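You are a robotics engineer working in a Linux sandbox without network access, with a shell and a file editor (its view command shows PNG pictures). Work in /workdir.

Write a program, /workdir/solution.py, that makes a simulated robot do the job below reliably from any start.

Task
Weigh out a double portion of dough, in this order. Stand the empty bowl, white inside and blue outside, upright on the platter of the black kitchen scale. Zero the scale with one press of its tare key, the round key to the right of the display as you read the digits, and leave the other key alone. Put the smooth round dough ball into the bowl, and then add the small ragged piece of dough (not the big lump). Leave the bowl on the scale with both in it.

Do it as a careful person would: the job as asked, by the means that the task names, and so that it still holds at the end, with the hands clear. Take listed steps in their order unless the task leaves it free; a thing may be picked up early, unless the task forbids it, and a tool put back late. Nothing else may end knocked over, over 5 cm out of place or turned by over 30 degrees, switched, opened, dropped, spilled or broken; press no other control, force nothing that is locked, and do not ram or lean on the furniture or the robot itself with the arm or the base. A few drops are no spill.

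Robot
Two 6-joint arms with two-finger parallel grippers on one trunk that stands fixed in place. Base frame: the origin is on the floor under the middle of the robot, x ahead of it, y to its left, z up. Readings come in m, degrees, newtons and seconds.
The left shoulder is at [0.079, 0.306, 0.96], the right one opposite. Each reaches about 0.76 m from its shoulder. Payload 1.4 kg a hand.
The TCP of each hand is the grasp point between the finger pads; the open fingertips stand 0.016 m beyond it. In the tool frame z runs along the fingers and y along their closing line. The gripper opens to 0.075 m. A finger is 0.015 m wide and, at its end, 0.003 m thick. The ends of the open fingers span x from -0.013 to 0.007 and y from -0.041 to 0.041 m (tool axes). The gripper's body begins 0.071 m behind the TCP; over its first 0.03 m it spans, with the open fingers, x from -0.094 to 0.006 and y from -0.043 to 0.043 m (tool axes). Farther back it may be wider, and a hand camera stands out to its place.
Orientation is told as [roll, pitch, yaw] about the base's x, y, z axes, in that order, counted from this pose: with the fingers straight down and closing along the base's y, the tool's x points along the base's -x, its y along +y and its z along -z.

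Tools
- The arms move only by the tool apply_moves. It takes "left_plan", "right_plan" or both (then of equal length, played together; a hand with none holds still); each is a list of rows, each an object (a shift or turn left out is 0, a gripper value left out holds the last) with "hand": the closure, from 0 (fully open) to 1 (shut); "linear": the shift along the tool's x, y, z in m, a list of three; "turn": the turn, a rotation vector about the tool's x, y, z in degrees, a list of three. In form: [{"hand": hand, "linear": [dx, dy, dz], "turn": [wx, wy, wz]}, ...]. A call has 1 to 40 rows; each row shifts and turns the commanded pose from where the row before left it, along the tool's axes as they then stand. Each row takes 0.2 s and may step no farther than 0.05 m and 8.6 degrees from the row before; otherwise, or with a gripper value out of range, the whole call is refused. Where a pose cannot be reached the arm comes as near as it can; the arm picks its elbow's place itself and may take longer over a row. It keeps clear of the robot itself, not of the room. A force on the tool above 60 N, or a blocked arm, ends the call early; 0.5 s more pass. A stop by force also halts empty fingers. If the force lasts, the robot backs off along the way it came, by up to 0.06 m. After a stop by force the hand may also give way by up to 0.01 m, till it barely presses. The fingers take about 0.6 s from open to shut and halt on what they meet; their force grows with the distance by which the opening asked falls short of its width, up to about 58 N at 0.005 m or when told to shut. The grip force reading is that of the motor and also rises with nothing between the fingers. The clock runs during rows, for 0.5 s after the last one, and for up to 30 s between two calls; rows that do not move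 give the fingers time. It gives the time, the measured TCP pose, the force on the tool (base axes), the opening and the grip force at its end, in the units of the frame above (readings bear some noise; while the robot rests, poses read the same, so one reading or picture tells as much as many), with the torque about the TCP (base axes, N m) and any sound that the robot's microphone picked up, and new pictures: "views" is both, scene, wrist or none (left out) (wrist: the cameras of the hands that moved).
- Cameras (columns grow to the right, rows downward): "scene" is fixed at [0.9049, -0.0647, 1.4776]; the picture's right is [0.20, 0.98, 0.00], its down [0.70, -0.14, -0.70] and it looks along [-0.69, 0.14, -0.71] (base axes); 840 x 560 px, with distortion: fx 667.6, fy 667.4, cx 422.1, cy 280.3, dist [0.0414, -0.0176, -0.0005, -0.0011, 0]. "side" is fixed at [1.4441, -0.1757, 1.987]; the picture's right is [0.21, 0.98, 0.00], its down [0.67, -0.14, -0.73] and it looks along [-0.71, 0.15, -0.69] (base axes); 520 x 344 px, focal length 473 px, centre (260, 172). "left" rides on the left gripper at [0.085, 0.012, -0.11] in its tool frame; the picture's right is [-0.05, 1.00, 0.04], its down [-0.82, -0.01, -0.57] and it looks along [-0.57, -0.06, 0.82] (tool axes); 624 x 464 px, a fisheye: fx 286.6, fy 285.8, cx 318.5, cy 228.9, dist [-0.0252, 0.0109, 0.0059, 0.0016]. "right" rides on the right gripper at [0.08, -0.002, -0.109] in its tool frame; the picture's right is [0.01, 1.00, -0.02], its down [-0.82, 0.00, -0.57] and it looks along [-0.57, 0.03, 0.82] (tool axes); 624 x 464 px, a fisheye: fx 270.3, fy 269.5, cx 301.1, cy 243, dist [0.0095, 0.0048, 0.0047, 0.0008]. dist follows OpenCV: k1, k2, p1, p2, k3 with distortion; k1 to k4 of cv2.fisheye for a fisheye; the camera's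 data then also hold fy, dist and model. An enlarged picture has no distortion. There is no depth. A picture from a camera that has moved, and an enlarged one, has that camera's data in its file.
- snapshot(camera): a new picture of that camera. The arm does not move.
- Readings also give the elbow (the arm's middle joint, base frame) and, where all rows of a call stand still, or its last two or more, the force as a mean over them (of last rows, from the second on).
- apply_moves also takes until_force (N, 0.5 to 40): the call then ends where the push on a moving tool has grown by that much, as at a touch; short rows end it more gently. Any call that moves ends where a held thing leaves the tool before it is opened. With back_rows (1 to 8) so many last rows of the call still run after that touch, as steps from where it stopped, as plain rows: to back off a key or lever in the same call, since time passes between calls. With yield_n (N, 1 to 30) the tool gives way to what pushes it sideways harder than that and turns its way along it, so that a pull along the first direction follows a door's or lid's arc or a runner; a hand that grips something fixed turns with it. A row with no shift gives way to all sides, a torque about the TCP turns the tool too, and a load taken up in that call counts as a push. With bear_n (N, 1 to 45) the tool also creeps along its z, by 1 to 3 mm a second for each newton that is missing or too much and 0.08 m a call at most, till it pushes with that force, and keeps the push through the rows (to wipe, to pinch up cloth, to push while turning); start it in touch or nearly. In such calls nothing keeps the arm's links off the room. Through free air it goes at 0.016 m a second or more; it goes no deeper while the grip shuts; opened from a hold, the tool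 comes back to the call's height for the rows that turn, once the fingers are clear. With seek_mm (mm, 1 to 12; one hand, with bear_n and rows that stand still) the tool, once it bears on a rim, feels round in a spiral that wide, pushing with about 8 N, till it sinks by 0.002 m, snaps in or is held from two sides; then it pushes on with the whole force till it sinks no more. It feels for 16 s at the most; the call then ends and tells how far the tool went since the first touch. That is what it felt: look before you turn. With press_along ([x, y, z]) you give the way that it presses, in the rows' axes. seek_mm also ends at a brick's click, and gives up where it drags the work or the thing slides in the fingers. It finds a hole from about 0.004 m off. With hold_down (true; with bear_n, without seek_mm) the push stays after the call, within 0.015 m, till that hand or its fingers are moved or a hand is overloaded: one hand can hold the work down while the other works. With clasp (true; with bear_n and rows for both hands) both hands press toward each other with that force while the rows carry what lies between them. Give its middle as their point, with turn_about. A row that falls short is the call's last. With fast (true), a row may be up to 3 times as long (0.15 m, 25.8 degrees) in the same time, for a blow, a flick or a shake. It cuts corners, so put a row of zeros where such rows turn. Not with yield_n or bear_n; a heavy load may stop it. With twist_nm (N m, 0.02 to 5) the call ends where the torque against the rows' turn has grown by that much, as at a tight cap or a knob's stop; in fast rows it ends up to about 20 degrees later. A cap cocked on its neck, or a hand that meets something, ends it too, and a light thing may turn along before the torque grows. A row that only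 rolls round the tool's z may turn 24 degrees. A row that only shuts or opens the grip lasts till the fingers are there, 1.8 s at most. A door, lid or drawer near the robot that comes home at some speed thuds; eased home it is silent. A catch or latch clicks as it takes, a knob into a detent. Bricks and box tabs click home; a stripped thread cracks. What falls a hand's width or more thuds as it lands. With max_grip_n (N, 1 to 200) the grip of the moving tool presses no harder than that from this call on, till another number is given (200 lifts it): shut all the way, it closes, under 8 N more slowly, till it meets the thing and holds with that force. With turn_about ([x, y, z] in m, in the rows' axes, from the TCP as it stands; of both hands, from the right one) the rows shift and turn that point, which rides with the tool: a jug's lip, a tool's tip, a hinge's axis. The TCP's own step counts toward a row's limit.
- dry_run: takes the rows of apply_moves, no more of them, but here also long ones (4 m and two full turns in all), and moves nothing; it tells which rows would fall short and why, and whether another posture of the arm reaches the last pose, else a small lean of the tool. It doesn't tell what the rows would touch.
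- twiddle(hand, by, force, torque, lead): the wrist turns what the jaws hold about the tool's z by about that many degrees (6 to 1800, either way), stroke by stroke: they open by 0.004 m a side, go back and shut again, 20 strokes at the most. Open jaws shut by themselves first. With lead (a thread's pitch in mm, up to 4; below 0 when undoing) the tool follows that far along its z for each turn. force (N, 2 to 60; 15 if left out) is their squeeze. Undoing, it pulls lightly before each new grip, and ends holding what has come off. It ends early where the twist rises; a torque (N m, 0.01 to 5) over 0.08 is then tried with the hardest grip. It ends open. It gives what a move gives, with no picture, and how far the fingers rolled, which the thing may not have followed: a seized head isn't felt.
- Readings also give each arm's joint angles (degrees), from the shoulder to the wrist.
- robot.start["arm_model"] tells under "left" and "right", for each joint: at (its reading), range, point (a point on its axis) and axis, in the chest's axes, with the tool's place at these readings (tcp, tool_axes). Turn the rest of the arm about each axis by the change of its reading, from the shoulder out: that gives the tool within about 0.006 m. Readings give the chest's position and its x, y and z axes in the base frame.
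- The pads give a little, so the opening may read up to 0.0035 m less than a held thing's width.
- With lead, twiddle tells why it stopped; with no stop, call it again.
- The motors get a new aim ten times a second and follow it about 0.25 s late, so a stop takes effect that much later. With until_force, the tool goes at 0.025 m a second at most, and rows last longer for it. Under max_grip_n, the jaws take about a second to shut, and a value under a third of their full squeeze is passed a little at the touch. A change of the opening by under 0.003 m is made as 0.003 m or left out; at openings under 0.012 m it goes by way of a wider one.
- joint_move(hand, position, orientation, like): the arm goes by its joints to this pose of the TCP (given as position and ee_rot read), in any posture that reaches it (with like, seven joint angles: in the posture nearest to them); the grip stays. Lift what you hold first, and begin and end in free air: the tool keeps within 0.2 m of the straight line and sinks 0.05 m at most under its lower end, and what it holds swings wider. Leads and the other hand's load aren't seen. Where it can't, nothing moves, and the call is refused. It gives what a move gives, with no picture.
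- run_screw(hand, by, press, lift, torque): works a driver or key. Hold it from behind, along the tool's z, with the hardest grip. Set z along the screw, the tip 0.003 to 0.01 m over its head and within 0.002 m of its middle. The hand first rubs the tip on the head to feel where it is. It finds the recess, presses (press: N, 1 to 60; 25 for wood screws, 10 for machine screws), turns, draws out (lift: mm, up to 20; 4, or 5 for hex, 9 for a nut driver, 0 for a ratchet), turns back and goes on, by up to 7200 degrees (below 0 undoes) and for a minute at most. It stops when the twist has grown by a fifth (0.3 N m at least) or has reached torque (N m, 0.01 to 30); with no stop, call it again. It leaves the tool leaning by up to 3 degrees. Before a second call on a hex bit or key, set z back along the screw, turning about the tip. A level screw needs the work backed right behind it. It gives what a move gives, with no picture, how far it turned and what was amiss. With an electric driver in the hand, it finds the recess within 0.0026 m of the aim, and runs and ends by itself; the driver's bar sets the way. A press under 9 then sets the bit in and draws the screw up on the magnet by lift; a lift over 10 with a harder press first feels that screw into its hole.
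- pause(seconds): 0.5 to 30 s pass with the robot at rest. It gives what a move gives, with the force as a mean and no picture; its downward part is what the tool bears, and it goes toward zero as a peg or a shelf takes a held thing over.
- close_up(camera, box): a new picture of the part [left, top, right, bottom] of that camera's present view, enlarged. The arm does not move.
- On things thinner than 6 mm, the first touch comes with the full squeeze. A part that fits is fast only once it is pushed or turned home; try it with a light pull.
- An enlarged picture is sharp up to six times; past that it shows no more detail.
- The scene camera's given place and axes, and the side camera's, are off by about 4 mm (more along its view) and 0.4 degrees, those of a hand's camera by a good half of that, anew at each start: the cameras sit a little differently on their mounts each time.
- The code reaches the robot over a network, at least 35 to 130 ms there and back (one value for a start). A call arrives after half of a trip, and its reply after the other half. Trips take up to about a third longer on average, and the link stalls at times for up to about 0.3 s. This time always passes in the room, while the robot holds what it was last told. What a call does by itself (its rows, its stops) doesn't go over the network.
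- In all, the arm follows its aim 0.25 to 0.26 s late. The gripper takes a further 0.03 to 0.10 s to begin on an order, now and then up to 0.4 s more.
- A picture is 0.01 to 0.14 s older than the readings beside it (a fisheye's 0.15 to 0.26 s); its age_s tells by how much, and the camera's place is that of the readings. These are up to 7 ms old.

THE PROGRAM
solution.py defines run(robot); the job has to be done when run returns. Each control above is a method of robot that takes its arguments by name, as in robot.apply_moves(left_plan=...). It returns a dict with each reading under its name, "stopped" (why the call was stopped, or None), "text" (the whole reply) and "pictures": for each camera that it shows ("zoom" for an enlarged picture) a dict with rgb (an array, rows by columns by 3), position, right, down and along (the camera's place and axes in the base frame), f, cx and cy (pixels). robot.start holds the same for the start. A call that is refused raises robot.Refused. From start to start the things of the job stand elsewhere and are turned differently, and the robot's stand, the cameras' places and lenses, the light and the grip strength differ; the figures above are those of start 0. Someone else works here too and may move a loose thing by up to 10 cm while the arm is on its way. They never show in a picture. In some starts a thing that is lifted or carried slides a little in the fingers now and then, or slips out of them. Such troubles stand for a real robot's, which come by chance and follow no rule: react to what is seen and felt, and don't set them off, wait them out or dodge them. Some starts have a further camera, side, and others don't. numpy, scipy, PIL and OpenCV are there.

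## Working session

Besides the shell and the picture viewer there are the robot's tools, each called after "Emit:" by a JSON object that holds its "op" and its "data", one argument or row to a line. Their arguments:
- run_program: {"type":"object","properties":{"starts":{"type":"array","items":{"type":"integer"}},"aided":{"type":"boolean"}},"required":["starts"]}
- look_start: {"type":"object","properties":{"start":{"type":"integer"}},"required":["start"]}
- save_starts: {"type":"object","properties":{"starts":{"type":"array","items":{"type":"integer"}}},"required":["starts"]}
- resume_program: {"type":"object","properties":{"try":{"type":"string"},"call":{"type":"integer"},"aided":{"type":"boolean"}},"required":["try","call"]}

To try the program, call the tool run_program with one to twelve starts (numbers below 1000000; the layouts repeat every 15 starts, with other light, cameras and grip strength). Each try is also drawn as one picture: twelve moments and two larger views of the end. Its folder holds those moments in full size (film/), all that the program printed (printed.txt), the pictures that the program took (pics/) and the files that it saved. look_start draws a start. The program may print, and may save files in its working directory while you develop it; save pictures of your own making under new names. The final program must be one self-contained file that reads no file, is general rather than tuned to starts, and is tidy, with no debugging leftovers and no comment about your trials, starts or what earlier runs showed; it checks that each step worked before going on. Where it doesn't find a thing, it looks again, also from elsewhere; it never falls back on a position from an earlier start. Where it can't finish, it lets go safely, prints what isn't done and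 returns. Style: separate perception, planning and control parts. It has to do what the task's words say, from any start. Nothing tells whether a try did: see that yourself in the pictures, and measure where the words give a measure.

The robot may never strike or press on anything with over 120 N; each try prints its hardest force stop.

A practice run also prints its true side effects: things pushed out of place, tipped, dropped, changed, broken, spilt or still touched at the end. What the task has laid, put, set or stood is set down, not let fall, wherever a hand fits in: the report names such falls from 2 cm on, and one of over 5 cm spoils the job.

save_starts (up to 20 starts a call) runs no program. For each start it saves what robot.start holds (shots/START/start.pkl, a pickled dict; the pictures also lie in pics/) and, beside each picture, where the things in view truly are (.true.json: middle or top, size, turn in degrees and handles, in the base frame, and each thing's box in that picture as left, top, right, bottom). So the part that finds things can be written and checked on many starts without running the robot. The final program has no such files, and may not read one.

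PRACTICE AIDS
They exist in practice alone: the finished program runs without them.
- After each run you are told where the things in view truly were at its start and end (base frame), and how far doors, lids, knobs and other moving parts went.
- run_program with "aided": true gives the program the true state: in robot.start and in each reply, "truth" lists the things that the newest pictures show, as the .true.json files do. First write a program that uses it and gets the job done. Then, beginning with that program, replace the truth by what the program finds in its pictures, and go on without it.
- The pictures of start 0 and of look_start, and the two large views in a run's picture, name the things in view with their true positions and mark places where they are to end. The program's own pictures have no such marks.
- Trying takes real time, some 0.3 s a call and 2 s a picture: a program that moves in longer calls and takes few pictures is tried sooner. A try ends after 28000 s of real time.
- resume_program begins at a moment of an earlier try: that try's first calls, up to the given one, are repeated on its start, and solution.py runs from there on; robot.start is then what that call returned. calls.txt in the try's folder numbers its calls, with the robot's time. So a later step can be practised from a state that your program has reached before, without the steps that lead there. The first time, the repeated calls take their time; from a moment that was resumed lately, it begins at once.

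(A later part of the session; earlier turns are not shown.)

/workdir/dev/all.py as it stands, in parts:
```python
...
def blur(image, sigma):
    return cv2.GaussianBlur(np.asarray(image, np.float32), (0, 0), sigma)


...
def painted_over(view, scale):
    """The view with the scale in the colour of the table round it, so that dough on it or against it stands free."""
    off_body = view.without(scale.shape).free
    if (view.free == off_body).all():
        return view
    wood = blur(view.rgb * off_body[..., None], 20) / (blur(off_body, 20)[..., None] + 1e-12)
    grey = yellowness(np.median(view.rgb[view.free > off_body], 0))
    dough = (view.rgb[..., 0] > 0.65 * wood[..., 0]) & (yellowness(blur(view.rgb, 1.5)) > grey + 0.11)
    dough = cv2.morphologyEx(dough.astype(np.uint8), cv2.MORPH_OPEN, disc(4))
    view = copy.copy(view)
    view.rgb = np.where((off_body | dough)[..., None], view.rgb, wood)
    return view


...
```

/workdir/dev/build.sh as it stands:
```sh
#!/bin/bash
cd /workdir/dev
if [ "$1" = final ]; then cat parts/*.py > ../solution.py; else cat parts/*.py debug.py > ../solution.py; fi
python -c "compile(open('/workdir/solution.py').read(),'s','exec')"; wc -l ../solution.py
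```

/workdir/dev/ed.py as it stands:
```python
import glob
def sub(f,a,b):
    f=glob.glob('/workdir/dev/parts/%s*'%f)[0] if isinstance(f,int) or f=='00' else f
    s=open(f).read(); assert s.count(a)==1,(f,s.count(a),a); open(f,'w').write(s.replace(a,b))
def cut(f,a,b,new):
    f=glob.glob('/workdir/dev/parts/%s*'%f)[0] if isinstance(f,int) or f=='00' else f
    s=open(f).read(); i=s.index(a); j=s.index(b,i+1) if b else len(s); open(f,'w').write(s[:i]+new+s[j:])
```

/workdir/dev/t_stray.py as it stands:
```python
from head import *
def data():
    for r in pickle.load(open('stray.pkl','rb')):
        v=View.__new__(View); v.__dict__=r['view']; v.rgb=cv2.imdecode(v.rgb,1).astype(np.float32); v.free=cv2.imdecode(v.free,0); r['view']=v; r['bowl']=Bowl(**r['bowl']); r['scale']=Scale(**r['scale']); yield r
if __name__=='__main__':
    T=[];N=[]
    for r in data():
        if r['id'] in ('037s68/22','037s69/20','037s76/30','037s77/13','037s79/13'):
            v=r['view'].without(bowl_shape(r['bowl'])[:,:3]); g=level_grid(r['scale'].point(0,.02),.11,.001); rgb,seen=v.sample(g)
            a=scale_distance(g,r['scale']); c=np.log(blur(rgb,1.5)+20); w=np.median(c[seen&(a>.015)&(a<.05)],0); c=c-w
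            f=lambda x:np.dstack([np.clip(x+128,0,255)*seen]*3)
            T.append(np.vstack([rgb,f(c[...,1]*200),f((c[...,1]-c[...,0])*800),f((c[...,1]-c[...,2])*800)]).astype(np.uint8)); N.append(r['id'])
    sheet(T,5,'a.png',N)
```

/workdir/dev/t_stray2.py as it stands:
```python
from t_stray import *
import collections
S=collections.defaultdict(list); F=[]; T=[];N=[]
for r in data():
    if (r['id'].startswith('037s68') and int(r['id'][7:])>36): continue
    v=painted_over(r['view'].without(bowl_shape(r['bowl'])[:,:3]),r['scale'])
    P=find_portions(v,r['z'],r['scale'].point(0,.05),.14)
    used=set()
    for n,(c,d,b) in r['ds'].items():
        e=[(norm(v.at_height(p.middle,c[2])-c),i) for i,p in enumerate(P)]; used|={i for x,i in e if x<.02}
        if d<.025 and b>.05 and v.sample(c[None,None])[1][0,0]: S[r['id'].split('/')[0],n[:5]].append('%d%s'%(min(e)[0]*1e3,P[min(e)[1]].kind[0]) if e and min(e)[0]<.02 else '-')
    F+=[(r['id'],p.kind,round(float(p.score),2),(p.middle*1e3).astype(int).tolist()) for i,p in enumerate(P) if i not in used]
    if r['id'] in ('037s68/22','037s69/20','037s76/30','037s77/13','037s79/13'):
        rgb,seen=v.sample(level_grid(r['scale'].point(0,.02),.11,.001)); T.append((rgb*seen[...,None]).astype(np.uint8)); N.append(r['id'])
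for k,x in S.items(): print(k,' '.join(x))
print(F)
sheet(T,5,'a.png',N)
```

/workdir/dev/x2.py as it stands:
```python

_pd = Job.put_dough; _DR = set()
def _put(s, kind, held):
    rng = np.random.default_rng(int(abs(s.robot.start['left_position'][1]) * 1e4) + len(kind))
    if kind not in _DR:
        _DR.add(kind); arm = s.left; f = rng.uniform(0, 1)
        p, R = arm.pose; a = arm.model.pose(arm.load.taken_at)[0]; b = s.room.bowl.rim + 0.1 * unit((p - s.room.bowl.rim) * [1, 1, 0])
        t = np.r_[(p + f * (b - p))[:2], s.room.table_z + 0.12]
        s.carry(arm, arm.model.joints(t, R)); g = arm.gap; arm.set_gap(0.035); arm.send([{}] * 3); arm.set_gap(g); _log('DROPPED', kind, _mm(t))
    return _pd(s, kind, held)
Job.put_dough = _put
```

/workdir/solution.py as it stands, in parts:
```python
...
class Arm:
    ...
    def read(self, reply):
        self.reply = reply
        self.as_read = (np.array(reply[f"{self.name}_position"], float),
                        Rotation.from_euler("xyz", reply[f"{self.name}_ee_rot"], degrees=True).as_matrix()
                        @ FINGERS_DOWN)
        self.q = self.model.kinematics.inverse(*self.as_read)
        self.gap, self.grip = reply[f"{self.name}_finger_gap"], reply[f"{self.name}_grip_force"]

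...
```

```bash
cd /workdir/dev; cat parts/70*
```

```text
def place_of(thing):
    return thing.rim if isinstance(thing, Bowl) else thing.display if isinstance(thing, Scale) else thing.middle


class Job:
    """The steps of the task."""

    def __init__(self, robot):
        self.robot = robot
        self.arms = self.left, self.right = Arm(robot, "left"), Arm(robot, "right")
        self.table = Table(View(robot.start["pictures"]["scene"]))
        self.room = Room(TABLE_GUESS)
        self.handled, self.carried = set(), set()  # the things that the fingers have been at, and have taken away
        self.clicked = self.troubled = False
        self.reading = None  # the display after the last finished step

    def planner(self, arm, gap=None):
        other = self.right if arm is self.left else self.left
        p, R = other.pose
        return Planner(arm.model, arm.camera, self.room, p + R @ [-0.02, 0, TIP_Z], gap or arm.gap,
                       arm.load and arm.load.shape)

    def go(self, arm, q, within=0.005):
        arm.travel(self.planner(arm), q, within)

    def carry(self, arm, q, within=0.005):
        """Goes on in spite of reported slips: the cameras tell later what has become of the load."""
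        for _ in range(4):
            with contextlib.suppress(Slipped):
                return self.go(arm, q, within)
        raise Trouble("the load keeps slipping")

    def go_home(self, arm):
        if np.abs(arm.q - arm.home).max() > 0.15:
            self.go(arm, arm.home, 0.02)

    # Finding things

    def scene_view(self):
        return self.table.adopt(self.robot.snapshot(camera="scene")["pictures"]["scene"])

    def views_of(self, arm, targets, distance, count):
        """Yields views of the targets, each from another place."""
        tried = []
        for _ in range(count):
            try:
                tried.append(self.planner(arm).lookout(targets, arm.q, distance, tried))
            except NoRoom:
                return
            self.go(arm, tried[-1], 0.01)
            yield arm.look(self.table)[0]

    def find(self, kind, view, near=None, reach=0.14):
        room = self.room
        if near is None:
            near, reach = np.r_[WORK_MIDDLE, room.table_z], 0.62
        if kind == "bowl":
            on_scale = room.scale and find_bowl(view, room.scale.platter[2], room.scale.platter, 0.07)
            return on_scale or find_bowl(view, room.table_z, near, reach)
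        if room.bowl:
            view = view.without(bowl_shape(room.bowl)[:, :3])
        if kind == "scale":
            return (room.scale and confirm_scale(view, room.scale)) or find_scale(view, room.table_z, near, reach)
        return self.find_dough(kind, view, near, reach)

    def find_dough(self, kind, view, near, reach):
        """A portion that the fingers have been at has lost its shape; one lost on its way may lie on the scale."""
        room, handled, astray = self.room, kind in self.handled, kind in self.carried
        if room.scale:
            view = painted_over(view, room.scale) if astray else view.without(room.scale.shape)
        known, other = (room.ball, room.piece) if kind == "ball" else (room.piece, room.ball)
        for dough in find_portions(view, room.table_z, near, reach):
            if astray:
                dough.middle = resting_place(view, room.scale, dough)
            at_known, at_other = (portion and norm(dough.middle - portion.middle) < 0.018 for portion in (known, other))
            if kind == "ball":
                fits = dough.score > 1 or (dough.length < 0.04 and (at_known or handled))
            else:
                fits = dough.kind == kind or (handled and not at_known)
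            if fits and not at_other:
                return dough
        return None

    def search(self, kind):
        """Looks for a thing with the scene camera, then with the hands' cameras from several places."""
        known = getattr(self.room, kind) or (kind in self.carried and self.room.scale)
        hint = known or (kind in DOUGH_GAPS and (self.room.piece or self.room.scale))
        spots = [(place_of(known)[:2], 0.22, 3)] if known else []
        spots += [(spot, 0.28, 1) for spot in search_spots(place_of(hint)[:2] if hint else WORK_MIDDLE)]
        views = (self.views_of(self.left if y > -0.1 else self.right,
                               surroundings([x, y, self.room.table_z + 0.015], 0.03), distance, count)
                 for (x, y), distance, count in spots)
        for view in itertools.chain([self.scene_view()], itertools.chain.from_iterable(views)):
            found = self.find(kind, view)
            if found:
                return setattr(self.room, kind, found)
        raise NotFound(f"the {kind} wasn't found")

    def sight(self, kind, view):
        """Takes in where a known thing is now; gives how far it has moved, or None if it isn't seen."""
        before = place_of(getattr(self.room, kind))
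        found = self.find(kind, view, before)
        if not found:
            return None
        setattr(self.room, kind, found)
        return norm(place_of(found) - before)

    def look_over(self, arm, kind):
        """Sights a thing from above with the hand's camera."""
        radius = 0.03 if kind in DOUGH_GAPS else 0.06
        for view in self.views_of(arm, surroundings(place_of(getattr(self.room, kind)), radius), 0.2, 3):
            if self.sight(kind, view) is not None:
                return
        raise Trouble(f"the hand's camera doesn't see the {kind}")

    def close_in(self, arm, kind, plan, standoff):
        """Brings the hand near the planned posture, following the thing if it has moved; gives the posture."""
        q = plan(self.planner(arm))
        for _ in range(5):
            self.go(arm, self.planner(arm).step_out(q, standoff), 0.003)
            moved = self.sight(kind, arm.look(self.table)[0])
            if moved is None and kind != "bowl":  # so near, the beam or the hand's shadow may hide it
                known = place_of(getattr(self.room, kind))
                elsewhere = self.find(kind, self.scene_view(), known)
                moved = norm(place_of(elsewhere) - known) if elsewhere else 0.0
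                moved *= moved > 0.02
            if moved is None:
                raise Trouble(f"the {kind} isn't under the hand")
            if moved > 0.02:
                self.look_over(arm, kind)
            q = plan(self.planner(arm))
            if moved < 0.01 and np.abs(q - arm.q).max() < 0.45:
                return q
        raise Trouble(f"the hand didn't get near the {kind}")

    def survey(self):
        """Measures the table's height and finds the things."""
        arm = self.left
        for x, y in search_spots(WORK_MIDDLE):
            if arm.look(self.table, survey=True)[1]:
                break
            self.table.correct(-self.table.drift)
            self.go(arm, self.planner(arm).lookout([x, y, TABLE_GUESS], arm.home, 0.35))
        else:
            raise Trouble("the table's height wasn't found")
        self.room.table_z = self.table.z
        for kind in ("scale", "bowl", "ball", "piece"):
            setattr(self.room, kind, self.find(kind, self.table.scene))
        self.withdraw()

    def readings(self):
        """Sights the scale and its bowl from several places; yields the display's reading and the bowl's contents."""
        room = self.room
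        targets = np.r_[[room.scale.point(side, 0) for side in (-0.055, -0.02, 0.02, 0.055)],
                        surroundings(room.bowl.foot + 0.025 * UP, 0.03), surroundings(room.bowl.rim, 0.055)]
        for view in self.views_of(self.left, targets, 0.24, 3):
            self.sight("bowl", view)
            if None not in (self.sight("scale", view), self.sight("bowl", view)):
                self.check_bowl()
                reading = read_display(view, room.scale)
                if reading is not None:
                    yield reading, bowl_contents(view, room.bowl)

    # Letting go

    def release(self, arm):
        """Opens the fingers and draws them back."""
        arm.let_go()
        arm.shift(0.06 * unit(UP - arm.pose[1][:, 2]))

    def touch_down(self, arm, depth):
        """Lowers the hand till it or its load rests on something; gives whether it does."""
        for _ in range(4):
            with contextlib.suppress(Slipped):
                return arm.gap < 0.002 or any(pressed > 0.004 for pressed in arm.sink(depth, 0.003))
        return False

    def put_back(self, arm):
        """Sets the hand's load down where it was taken or, if it doesn't get there, where it is."""
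        p, R = arm.model.pose(arm.load.taken_at)
        with contextlib.suppress(Trouble):
            self.carry(arm, arm.model.joints(p + 0.004 * arm.load.weight * UP, R))
        with contextlib.suppress(Trouble):
            self.touch_down(arm, 0.2)
        arm.let_go()

    def withdraw(self):
        """Brings both hands home, empty."""
        for arm in self.arms:
            with contextlib.suppress(Trouble):
                if arm.load:
                    self.put_back(arm)
                self.go_home(arm)

    # The bowl

    def bowl_is_placed(self):
        bowl, slack = self.room.bowl, 0.018 if self.reading is None else 0.028
        return norm(bowl.foot - self.room.scale.platter) < slack and bowl.axis[2] > 0.99

    def check_bowl(self):
        if not self.bowl_is_placed():
            raise Trouble("the bowl doesn't stand in the middle of the platter")

    def bowl_arm(self):
        """The arm that is nearer to the bowl and the platter, unless only the other one can take the bowl."""
        room = self.room
        for arm in sorted(self.arms, key=lambda arm: max(norm((place - arm.model.kinematics.base)[:2])
                                                         for place in (room.bowl.rim, room.scale.platter))):
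            arm.set_gap(PINCH_GAP)
            with contextlib.suppress(NoRoom):
                self.planner(arm).rim_pinch(room.bowl, arm.q)
                return arm
        raise NoRoom("neither hand gets to the bowl")

    def take_bowl(self, arm):
        """Pinches the bowl's wall; gives the bowl in the tool frame."""
        room = self.room
        self.look_over(arm, "bowl")
        self.go(arm, self.close_in(arm, "bowl", lambda planner: planner.rim_pinch(room.bowl, arm.q), 0.06), 0.003)
        arm.set_gap(0.0, BOWL_GRIP_N)
        if arm.gap < 0.002:
            raise Trouble("the fingers missed the bowl's rim")
        p, R = arm.pose
        held = Bowl((room.bowl.rim - p) @ R, room.bowl.axis @ R, room.bowl.radius)
        arm.load, room.bowl = Load(bowl_shape(held), 3.0, arm.q), None
        return held

    def watch_bowl(self, arm, held):
        """Sees how the bowl hangs in the fingers; gives it in the tool frame, and the view past it."""
        view = arm.look(self.table)[0]
        if arm.gap < 0.002:
            raise Trouble("the bowl slipped out of the fingers")
        p, R = arm.pose
        bowl = fit_held_rim(view, Bowl(p + R @ held.rim, R @ held.axis, held.radius), p)
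        if bowl.score > 0.75:
            held = Bowl((bowl.rim - p) @ R, bowl.axis @ R, held.radius)
            arm.load.shape = bowl_shape(held)
        return held, view.without(p + arm.load.shape[:, :3] @ R.T)

    def carry_bowl(self, arm, held):
        """Brings the held bowl to just above the platter, allowing for slides and for a scale that has moved."""
        room = self.room
        with contextlib.suppress(Slipped):
            arm.shift(0.025 * UP)
        held, above = self.watch_bowl(arm, held)[0], False
        for _ in range(8):
            with contextlib.suppress(Slipped):
                foot = room.scale.platter + (0.008 if above else 0.032) * UP
                self.go(arm, self.planner(arm).bowl_set_down(held, foot, arm.q), 0.005 if above else 0.008)
                if above:
                    return held
            held, view = self.watch_bowl(arm, held)
            p, R = arm.pose
            if norm((p + R @ held.foot - room.scale.platter)[:2]) < 0.025:
                if self.sight("scale", view) is None and self.sight("scale", self.scene_view().without(
                        p + arm.load.shape[:, :3] @ R.T)) is None:
                    break
            above = norm((p + R @ held.foot - room.scale.platter)[:2]) < 0.025
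        raise Trouble("the scale isn't under the bowl")

    def move_bowl(self, arm):
        held = self.take_bowl(arm)
        try:
            held = self.carry_bowl(arm, held)
            if not self.touch_down(arm, 0.045):
                raise Trouble("the bowl didn't meet the platter")
        except Trouble:
            if arm.gap > 0.002:
                self.put_back(arm)
            raise
        finally:
            p, R = arm.pose
            self.room.bowl = Bowl(p + R @ held.rim, UP, held.radius)
            self.release(arm)
        self.sight("bowl", arm.look(self.table)[0])
        self.go_home(self.right)

    def set_bowl_right(self):
        """Finds bowl and scale afresh and, unless the bowl stands on the platter, puts it there."""
        self.search("bowl")
        self.search("scale")
        if not self.bowl_is_placed():
            self.move_bowl(self.bowl_arm())

    def place_bowl(self):
        self.set_bowl_right()
        for self.reading, _ in self.readings():
            return
        raise Trouble("the bowl isn't seen on the scale")

    # The tare key

    def press_key(self):
        arm, room = self.left, self.room

        def plan(planner):
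            self.check_bowl()
            return planner.key_press(room.scale.tare_key + 0.006 * UP, arm.q)

        arm.set_gap(0.0)
        self.go(arm, self.close_in(arm, "scale", plan, 0.02), 0.002)
        self.handled.add("key")
        for pressed in arm.sink(0.035, 0.002):
            if self.clicked or pressed > 0.02:
                break
            self.clicked = "click" in arm.reply["text"]
        arm.shift(0.015 * UP)

    def shows_zero(self):
        for reading, _ in self.readings():
            if shows_one_digit(reading):
                self.reading = reading
                return True
        return False

    def tare(self):
        """Presses the key; again only if it has neither clicked nor zeroed the display."""
        if not (self.clicked or ("key" in self.handled and self.shows_zero())):
            self.press_key()
        if not self.shows_zero():
            raise Trouble("the display doesn't show zero")

    # The dough

    def pinch_dough(self, kind):
        """Closes the fingers on a portion; gives whether they hold more than its edge."""
        arm, room = self.left, self.room
        wide, narrow = DOUGH_GAPS[kind]
        self.go(arm, self.close_in(arm, kind, lambda planner: planner.dough_grasp(getattr(room, kind), arm.q), 0.03),
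                0.002)
        p, R = arm.pose
        depth = depth_in_pads((getattr(room, kind).grip_point - p) @ R)
        if depth < -0.006:
            raise Trouble(f"the fingers don't get to the dough {kind}")
        self.handled.add(kind)
        if not arm.squeeze(narrow):
            arm.set_gap(wide)
            raise Trouble(f"the fingers missed the dough {kind}")
        return depth > 0.002

    def draw_out(self, kind):
        """Draws a portion that is held by its edge along the table into the open, and lets it go."""
        arm, dough, before = self.left, getattr(self.room, kind), self.left.pose[0]
        planner = self.planner(arm)
        planner.room = replace(self.room, **{kind: None})
        with contextlib.suppress(Slipped):
            arm.follow([planner.roomiest(arm.q, planner.shifted(arm.q, 0.03, rises=[4]))], [0.004])
        dough.middle = dough.middle + (arm.pose[0] - before) * [1, 1, 0]
        arm.set_gap(DOUGH_GAPS[kind][0])

    def take_dough(self, kind):
        """Picks a portion up; gives the point on which it lay, in the tool frame."""
        arm, room = self.left, self.room
        arm.set_gap(DOUGH_GAPS[kind][0])
        for tries_left in reversed(range(3)):
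            self.look_over(arm, kind)
            lookout = arm.q
            if self.pinch_dough(kind) or not tries_left:
                break
            self.draw_out(kind)
        dough, (p, R) = getattr(room, kind), arm.pose
        shape = dough_shape(dough)
        shape[:, :3] = (shape[:, :3] - p) @ R * [1, 0, 1]
        arm.load = Load(shape, 0.0, arm.q)
        setattr(room, kind, None)
        self.carry(arm, lookout, 0.01)
        view = arm.look(self.table)[0]
        view = view.without(circle_points(arm.pose[0] + arm.pose[1] @ shape[1, :3], view.R[:, 2], 0.032, 12)[0])
        left_behind = self.find(kind, view, dough.middle)
        if left_behind and not arm.feels_dough():
            setattr(room, kind, left_behind)
            arm.load = None
            raise Trouble(f"the dough {kind} stayed on the table")
        self.carried.add(kind)
        return (dough.foot - p) @ R * [1, 0, 1]

    def put_dough(self, kind, held):
        arm, room = self.left, self.room

        def set_down():
            self.check_bowl()
            return self.planner(arm, RELEASE_GAP).dough_set_down(held, room.bowl.foot + BOWL_FLOOR * UP, arm.q)

        p, R = arm.model.pose(set_down())
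        self.carry(arm, arm.model.joints(p + 0.07 * UP, R), 0.005)
        if self.sight("bowl", arm.look(self.table)[0]) is None and self.sight("bowl", self.scene_view()) is None:
            raise Trouble("the bowl isn't under the hand")
        self.carry(arm, set_down(), 0.003)
        self.release(arm)

    def was_added(self, kind):
        """Whether the portion is seen in the bowl, and the display's tens have changed."""
        for reading, (portions, middle) in self.readings():
            weighed = tens_change(self.reading, reading) > 0.47 and not shows_one_digit(reading)
            if weighed and portions >= (1 if kind == "ball" else 2):
                self.reading = reading
                setattr(self.room, kind, Dough(kind, middle, 0.0, 2 * BALL_RADIUS, 2 * BALL_RADIUS))
                return True
        return False

    def add_dough(self, kind):
        if kind in self.carried and self.was_added(kind):
            return
        if self.troubled or not getattr(self.room, kind):
            self.search(kind)
        self.put_dough(kind, self.take_dough(kind))
        if not self.was_added(kind):
            raise Trouble(f"the dough {kind} isn't in the bowl")

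    def persist(self, step):
        """Does a step; after trouble the hands withdraw and it begins anew with a fresh look."""
        self.troubled, patience = False, 7
        while True:
            try:
                if self.troubled and self.reading is not None:
                    self.set_bowl_right()
                return step()
            except (Trouble, self.robot.Refused) as trouble:
                print(f"Trouble: {trouble}.")
                self.withdraw()
                self.troubled = True
                patience -= 4 if isinstance(trouble, NotFound) else 3 if isinstance(trouble, NoRoom) else 1
                if patience <= 0:
                    raise


def run(robot):
    job = Job(robot)
    steps = [("finding the things", job.survey),
             ("standing the bowl on the scale", job.place_bowl),
             ("zeroing the scale", job.tare),
             ("putting the dough ball into the bowl", lambda: job.add_dough("ball")),
             ("adding the ragged piece of dough", lambda: job.add_dough("piece"))]
    for done, (_, step) in enumerate(steps):
        try:
            job.persist(step)
        except (Trouble, robot.Refused):
            print("Not done: " + "; ".join(name for name, _ in steps[done:]) + ".")
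            return
    job.withdraw()
    print("Done: the bowl stands on the zeroed scale with both portions of dough in it.")
```

```bash
cd /workdir/dev; (time python t_stray2.py) 2>&1 | tail -40 | cut -c1-1500; python - <<'E'
from ed import *
sub(30,"""    wood = blur(view.rgb * off_body[..., None], 20) / (blur(off_body, 20)[..., None] + 1e-12)
""","""    far_wood = 1e-3 * np.percentile(view.rgb[view.free > 0], 70, axis=0)
    wood = (blur(view.rgb * off_body[..., None], 20) + far_wood) / (blur(off_body, 20)[..., None] + 1e-3)
""")
sub(30,"> grey + 0.11)","> max(grey + 0.11, 0.04))")
sub(30,"np.where((off_body | dough)[..., None], view.rgb, wood)","np.where((off_body | dough)[..., None], view.rgb, wood.astype(np.float32))")
E
python t_stray2.py 2>&1 | tail -40 | cut -c1-1500
```

```text
('037s68', 'dough') 6b 3b 6b 8b 10b 8b 5b 7b - 6b - 6b - 4b 6b 6b - 6b 3b 4b 7b
('037s68', 'torn ') - - 3p - - - - - - - -
('037s69', 'dough') 8b 10b 11b 13b 11b 7b 4b 8b 6b 2b 10b
('037s69', 'torn ') 5p 4p - - 5p - 4p
('037s76', 'dough') 3b 0b 1b 2b 1b 2b 2b 3b
('037s76', 'torn ') - - -
('037s77', 'dough') - 2b 6b 2b 3b 3b 5b 1b 9b 1b 8b 6b 3b - -
('037s79', 'dough') 1b 1b 3p 2b 0b - 3b 15b 5b 1b - 0b 2b 0b 3p - 1b
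('038s68', 'dough') 1b 8b 2b 7b 7b 0b 9b
('038s68', 'torn ') 5b - - - 10b 1p 1p
('038s76', 'torn ') - - 1p - - - 0p 1p 1p 0p - - 2p 1p 0p 1p 1p 0p 0p 2p 0p 0p 1p -
('038s77', 'dough') - 3b 6b 1b 7b - 10b 7b 8b
('038s77', 'torn ') - 4p 14p 6p 5p - 6p 4p 5p 5p 7p
('038s79', 'dough') 1b 5b - 0b 0b 2b 5b 4b 0b -
('040s3014', 'dough') -
[('037s79/9', 'ball', 0.74, [332, 109, 725]), ('038s69/19', 'ball', 0.7, [333, -54, 720]), ('038s69/19', 'ball', 0.69, [332, -54, 720]), ('038s69/21', 'ball', 0.69, [332, -54, 720]), ('038s69/21', 'ball', 0.69, [332, -54, 720]), ('038s76/38', 'ball', 0.7, [308, -28, 726]), ('038s76/38', 'ball', 0.7, [308, -28, 726]), ('038s76/46', 'ball', 0.67, [306, -25, 726]), ('038s76/46', 'ball', 0.67, [306, -25, 726]), ('038s76/50', 'ball', 0.77, [307, -24, 726]), ('038s76/50', 'ball', 0.77, [307, -24, 726]), ('038s76/54', 'ball', 0.65, [307, -25, 726]), ('038s76/54', 'ball', 0.65, [307, -25, 726]), ('038s77/21', 'ball', 1.83, [275, 170, 739]), ('038s79/9', 'ball', 0.77, [334, 111, 725]), ('038s79/11', 'ball', 0.82, [335, 112, 725]), ('040s3014/10', 'ball', 0.85, [237, 213, 726]), ('040s3014/14', 'ball', 0.86, [231, 209, 726]), ('040s3014/15', 'piece', 0.67, [316, 172, 722]), ('040s3014/15', 'piece', 0.64, [317, 172, 722]), ('040s3014/16', 'ball', 0.83, [232, 209, 726]), ('040s3014/18', 'ball', 0.87, [244, 220, 726]), ('040s3014/18', 'ball', 0.62, [312, 161, 726]), ('040s3014/20', 'ball', 0.67, [311, 161, 726])]

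real	1m50.069s
user	1m48.841s
sys	0m1.340s
('037s68', 'dough') 6b 3b 6b 8b 10b 8b 5b 7b - 6b - 6b - 4b 6b 6b - 6b 3b 4b 7b
('037s68', 'torn ') - - 3p - - - - - - - -
('037s69', 'dough') 8b 10b 11b 13b 11b 7b 4b 8b 6b 2b 10b
('037s69', 'torn ') 5p 4p - - 5p - 4p
('037s76', 'dough') 3b 0b 1b 2b 1b 2b 2b 3b
('037s76', 'torn ') - - -
('037s77', 'dough') - 2b 6b 2b 3b 3b 5b 1b 9b 1b 8b 6b 3b - -
('037s79', 'dough') 1b 1b 3p 2b 0b - 3b 15b 5b 1b - 0b 2b 0b 3p - 1b
('038s68', 'dough') 1b 8b 2b 7b 7b 0b 9b
('038s68', 'torn ') 5b - - - 10b 1p 1p
('038s76', 'torn ') - - 1p - - - 0p 1p 1p 0p - - 2p 1p 0p 1p 1p 0p 0p 2p 0p 0p 1p -
('038s77', 'dough') - 3b 6b 1b 7b - 10b 8b 8b
('038s77', 'torn ') - 4p 14p 6p 5p - 6p 4p 5p 5p 7p
('038s79', 'dough') 1b 5b - 1b 0b 1b 6b 4b 7b -
('040s3014', 'dough') -
[('038s77/21', 'ball', 1.83, [275, 170, 739])]
```

```bash
cd /workdir/dev; cat parts/*.py debug.py x2.py > ../solution.py; python -c "compile(open('/workdir/solution.py').read(),'s','exec')"; cat an.sh; cat lg.sh
```

```text
#!/bin/bash
# an.sh RUN : anomalies
for d in /workdir/runs/$1_*; do echo "## ${d##*/}"; grep -E "NONE|NOT REG|TEXT|DRY|PRINT|EXC|one_digit False" $d/log.txt | grep -v "heard: click\|Done:" | sed -e 's/ cpu [0-9.]*//' -e 's/\[ */[/g' -e 's/  */ /g' -e 's/ #[0-9]*//' -e 's/find //' -e 's/ NONE/-/'| cut -c1-${2:-90} | tr '\n' '|'; echo; done
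#!/bin/bash
# lg.sh start from_time to_time
d=$(ls -d /workdir/runs/*_start$1 | tail -1)
awk -v a=${2:-0} -v b=${3:-9999} '$1>=a && $1<=b' $d/log.txt | grep -v " route \|scene view" | sed -e 's/ cpu [0-9.]*//' -e 's/\[ */[/g' -e 's/  */ /g' -e 's/ F \[[^]]*\]//' -e "s/\"[a-z]* joints allow[^\"]*\", //" | cut -c1-170
```

Emit:
{"op": "run_program", "data": {
  "starts": [68,69,76,77,79],
  "aided": true
}}

```text
start 68: the program ran to its end; ended at 459 s after 328 calls; force stops 0; side effects: none; picture: runs/041_start68/film.png
truly, at the start (base frame, m): cereal bowl middle [0.548, -0.136, 0.756], turned 110.0 degrees; scale platter top [0.399, 0.109, 0.75], turned -146.0 degrees; tare key middle [0.303, 0.168, 0.743], slid to -0.0 (shut 0.0, open 0.002); dough ball middle [0.205, 0.264, 0.735]; torn dough piece middle [0.285, 0.323, 0.73]; power key middle [0.381, 0.221, 0.743], slid to -0.0 (shut 0.0, open 0.002); kitchen scale middle [0.383, 0.134, 0.736], turned -146.0 degrees
truly, at the end (base frame, m): cereal bowl middle [0.401, 0.11, 0.784], turned 142.0 degrees; scale platter top [0.4, 0.109, 0.75], turned -146.0 degrees; tare key middle [0.304, 0.168, 0.743], slid to -0.0 (shut 0.0, open 0.002); dough ball middle [0.392, 0.105, 0.767]; torn dough piece middle [0.423, 0.104, 0.773]; power key middle [0.382, 0.221, 0.743], slid to -0.0 (shut 0.0, open 0.002); dough lump middle [0.465, 0.538, 0.748]; dough tray middle [0.491, 0.519, 0.73], turned 129.0 degrees; kitchen scale middle [0.383, 0.134, 0.736], turned -146.0 degrees
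truly, parts that move: tare key slides from 0 (shut) to 2 (open) mm: -0 at the start, -0 to 1.5 on the way, -0 at the end; power key slides from 0 (shut) to 2 (open) mm: -0 at the start, -0 to -0 on the way, -0 at the end
Trouble: the dough ball isn't in the bowl.
Trouble: there is no room for the hand to take the dough piece.
Trouble: the dough piece isn't in the bowl.
Done: the bowl stands on the zeroed scale with both portions of dough in it.

start 69: the program ran to its end; ended at 385 s after 300 calls; force stops 0; side effects: none; picture: runs/041_start69/film.png
truly, at the start (base frame, m): cereal bowl middle [0.262, -0.304, 0.744], turned 97.0 degrees; scale platter top [0.339, -0.098, 0.738], turned -171.0 degrees; tare key middle [0.277, -0.002, 0.731], slid to -0.0 (shut 0.0, open 0.002); dough ball middle [0.279, 0.142, 0.723]; torn dough piece middle [0.378, 0.139, 0.718]; power key middle [0.37, 0.012, 0.731], slid to -0.0 (shut 0.0, open 0.002); kitchen scale middle [0.334, -0.068, 0.724], turned -171.0 degrees
truly, at the end (base frame, m): cereal bowl middle [0.339, -0.097, 0.772], turned 101.0 degrees; scale platter top [0.339, -0.098, 0.738], turned -171.0 degrees; tare key middle [0.277, -0.002, 0.731], slid to -0.0 (shut 0.0, open 0.002); dough ball middle [0.347, -0.104, 0.757]; torn dough piece middle [0.314, -0.093, 0.758]; kitchen scale middle [0.334, -0.068, 0.724], turned -171.0 degrees; ball tray middle [0.661, -0.318, 0.718], turned 93.0 degrees; power key middle [0.37, 0.012, 0.731], slid to -0.0 (shut 0.0, open 0.002)
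truly, parts that move: tare key slides from 0 (shut) to 2 (open) mm: -0 at the start, -0 to 1.5 on the way, -0 at the end; power key slides from 0 (shut) to 2 (open) mm: -0 at the start, -0 to -0 on the way, -0 at the end
Trouble: the dough ball isn't in the bowl.
Trouble: the dough piece isn't in the bowl.
Done: the bowl stands on the zeroed scale with both portions of dough in it.

start 76: the program ran to its end; ended at 421 s after 316 calls; force stops 0; side effects: none; picture: runs/041_start76/film.png
truly, at the start (base frame, m): cereal bowl middle [0.281, -0.326, 0.75], turned 104.0 degrees; scale platter top [0.293, -0.077, 0.744], turned 169.0 degrees; tare key middle [0.267, 0.034, 0.737], slid to -0.0 (shut 0.0, open 0.002); dough ball middle [0.279, 0.186, 0.729]; torn dough piece middle [0.377, 0.168, 0.724]; power key middle [0.359, 0.015, 0.737], slid to -0.0 (shut 0.0, open 0.002); kitchen scale middle [0.299, -0.047, 0.73], turned 169.0 degrees; ball tray middle [0.589, -0.326, 0.725], turned 84.0 degrees
truly, at the end (base frame, m): cereal bowl middle [0.291, -0.075, 0.778], turned 170.0 degrees; scale platter top [0.293, -0.077, 0.744], turned 169.0 degrees; tare key middle [0.267, 0.034, 0.737], slid to -0.0 (shut 0.0, open 0.002); dough ball middle [0.3, -0.078, 0.762]; torn dough piece middle [0.276, -0.087, 0.762]; ball tray middle [0.589, -0.326, 0.725], turned 84.0 degrees; kitchen scale middle [0.299, -0.047, 0.73], turned 169.0 degrees; power key middle [0.359, 0.015, 0.737], slid to -0.0 (shut 0.0, open 0.002)
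truly, parts that move: tare key slides from 0 (shut) to 2 (open) mm: -0 at the start, -0 to 1.5 on the way, -0 at the end; power key slides from 0 (shut) to 2 (open) mm: -0 at the start, -0 to -0 on the way, -0 at the end
Trouble: the dough ball isn't in the bowl.
Trouble: the dough piece isn't in the bowl.
Done: the bowl stands on the zeroed scale with both portions of dough in it.

start 77: the program ran to its end; ended at 397 s after 301 calls; force stops 0; side effects: none; picture: runs/041_start77/film.png
truly, at the start (base frame, m): cereal bowl middle [0.583, -0.106, 0.759], turned 115.0 degrees; scale platter top [0.384, 0.07, 0.753], turned -147.0 degrees; tare key middle [0.288, 0.13, 0.746], slid to -0.0 (shut 0.0, open 0.002); dough ball middle [0.169, 0.208, 0.737]; torn dough piece middle [0.242, 0.276, 0.733]; power key middle [0.366, 0.182, 0.746], slid to -0.0 (shut 0.0, open 0.002); kitchen scale middle [0.367, 0.095, 0.739], turned -147.0 degrees; dough lump middle [0.397, 0.51, 0.751]
truly, at the end (base frame, m): cereal bowl middle [0.391, 0.068, 0.787], turned 129.0 degrees; scale platter top [0.384, 0.07, 0.753], turned -147.0 degrees; tare key middle [0.288, 0.13, 0.746], slid to -0.0 (shut 0.0, open 0.002); dough ball middle [0.405, 0.069, 0.774]; torn dough piece middle [0.373, 0.054, 0.77]; dough lump middle [0.397, 0.51, 0.751]; dough tray middle [0.425, 0.494, 0.733], turned 136.0 degrees; power key middle [0.366, 0.182, 0.746], slid to -0.0 (shut 0.0, open 0.002); kitchen scale middle [0.367, 0.095, 0.739], turned -147.0 degrees
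truly, parts that move: tare key slides from 0 (shut) to 2 (open) mm: -0 at the start, -0 to 1.5 on the way, -0 at the end; power key slides from 0 (shut) to 2 (open) mm: -0 at the start, -0 to -0 on the way, -0 at the end
Trouble: the dough ball isn't in the bowl.
Trouble: the dough piece isn't in the bowl.
Done: the bowl stands on the zeroed scale with both portions of dough in it.

start 79: the program ran to its end; ended at 406 s after 306 calls; force stops 0; side effects: none; picture: runs/041_start79/film.png
truly, at the start (base frame, m): cereal bowl middle [0.565, -0.116, 0.746], turned 129.0 degrees; scale platter top [0.442, 0.05, 0.74], turned -139.0 degrees; tare key middle [0.338, 0.097, 0.733], slid to -0.0 (shut 0.0, open 0.002); dough ball middle [0.221, 0.201, 0.725]; torn dough piece middle [0.297, 0.266, 0.72]; power key middle [0.409, 0.159, 0.733], slid to -0.0 (shut 0.0, open 0.002); kitchen scale middle [0.422, 0.073, 0.726], turned -139.0 degrees; dough lump middle [0.459, 0.495, 0.738]; dough tray middle [0.487, 0.478, 0.72], turned 134.0 degrees
truly, at the end (base frame, m): cereal bowl middle [0.443, 0.049, 0.774], turned 149.0 degrees; scale platter top [0.442, 0.05, 0.74], turned -139.0 degrees; tare key middle [0.338, 0.097, 0.733], slid to -0.0 (shut 0.0, open 0.002); dough ball middle [0.459, 0.055, 0.761]; torn dough piece middle [0.439, 0.029, 0.759]; dough lump middle [0.459, 0.495, 0.738]; dough tray middle [0.487, 0.478, 0.72], turned 134.0 degrees; power key middle [0.409, 0.159, 0.733], slid to -0.0 (shut 0.0, open 0.002); kitchen scale middle [0.422, 0.073, 0.726], turned -139.0 degrees
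truly, parts that move: tare key slides from 0 (shut) to 2 (open) mm: -0 at the start, -0 to 1.5 on the way, -0 at the end; power key slides from 0 (shut) to 2 (open) mm: -0 at the start, -0 to -0 on the way, -0 at the end
Trouble: the dough ball isn't in the bowl.
Trouble: the dough piece isn't in the bowl.
Done: the bowl stands on the zeroed scale with both portions of dough in it.
```

```bash
cd /workdir/dev; ./build.sh; rm -rf parts_bak5; cp -r parts parts_bak5; awk 'length>120' parts/*.py; python -m pyflakes ../solution.py 2>&1 | head
```

```text
1919 ../solution.py
python3.13: No module named pyflakes
```

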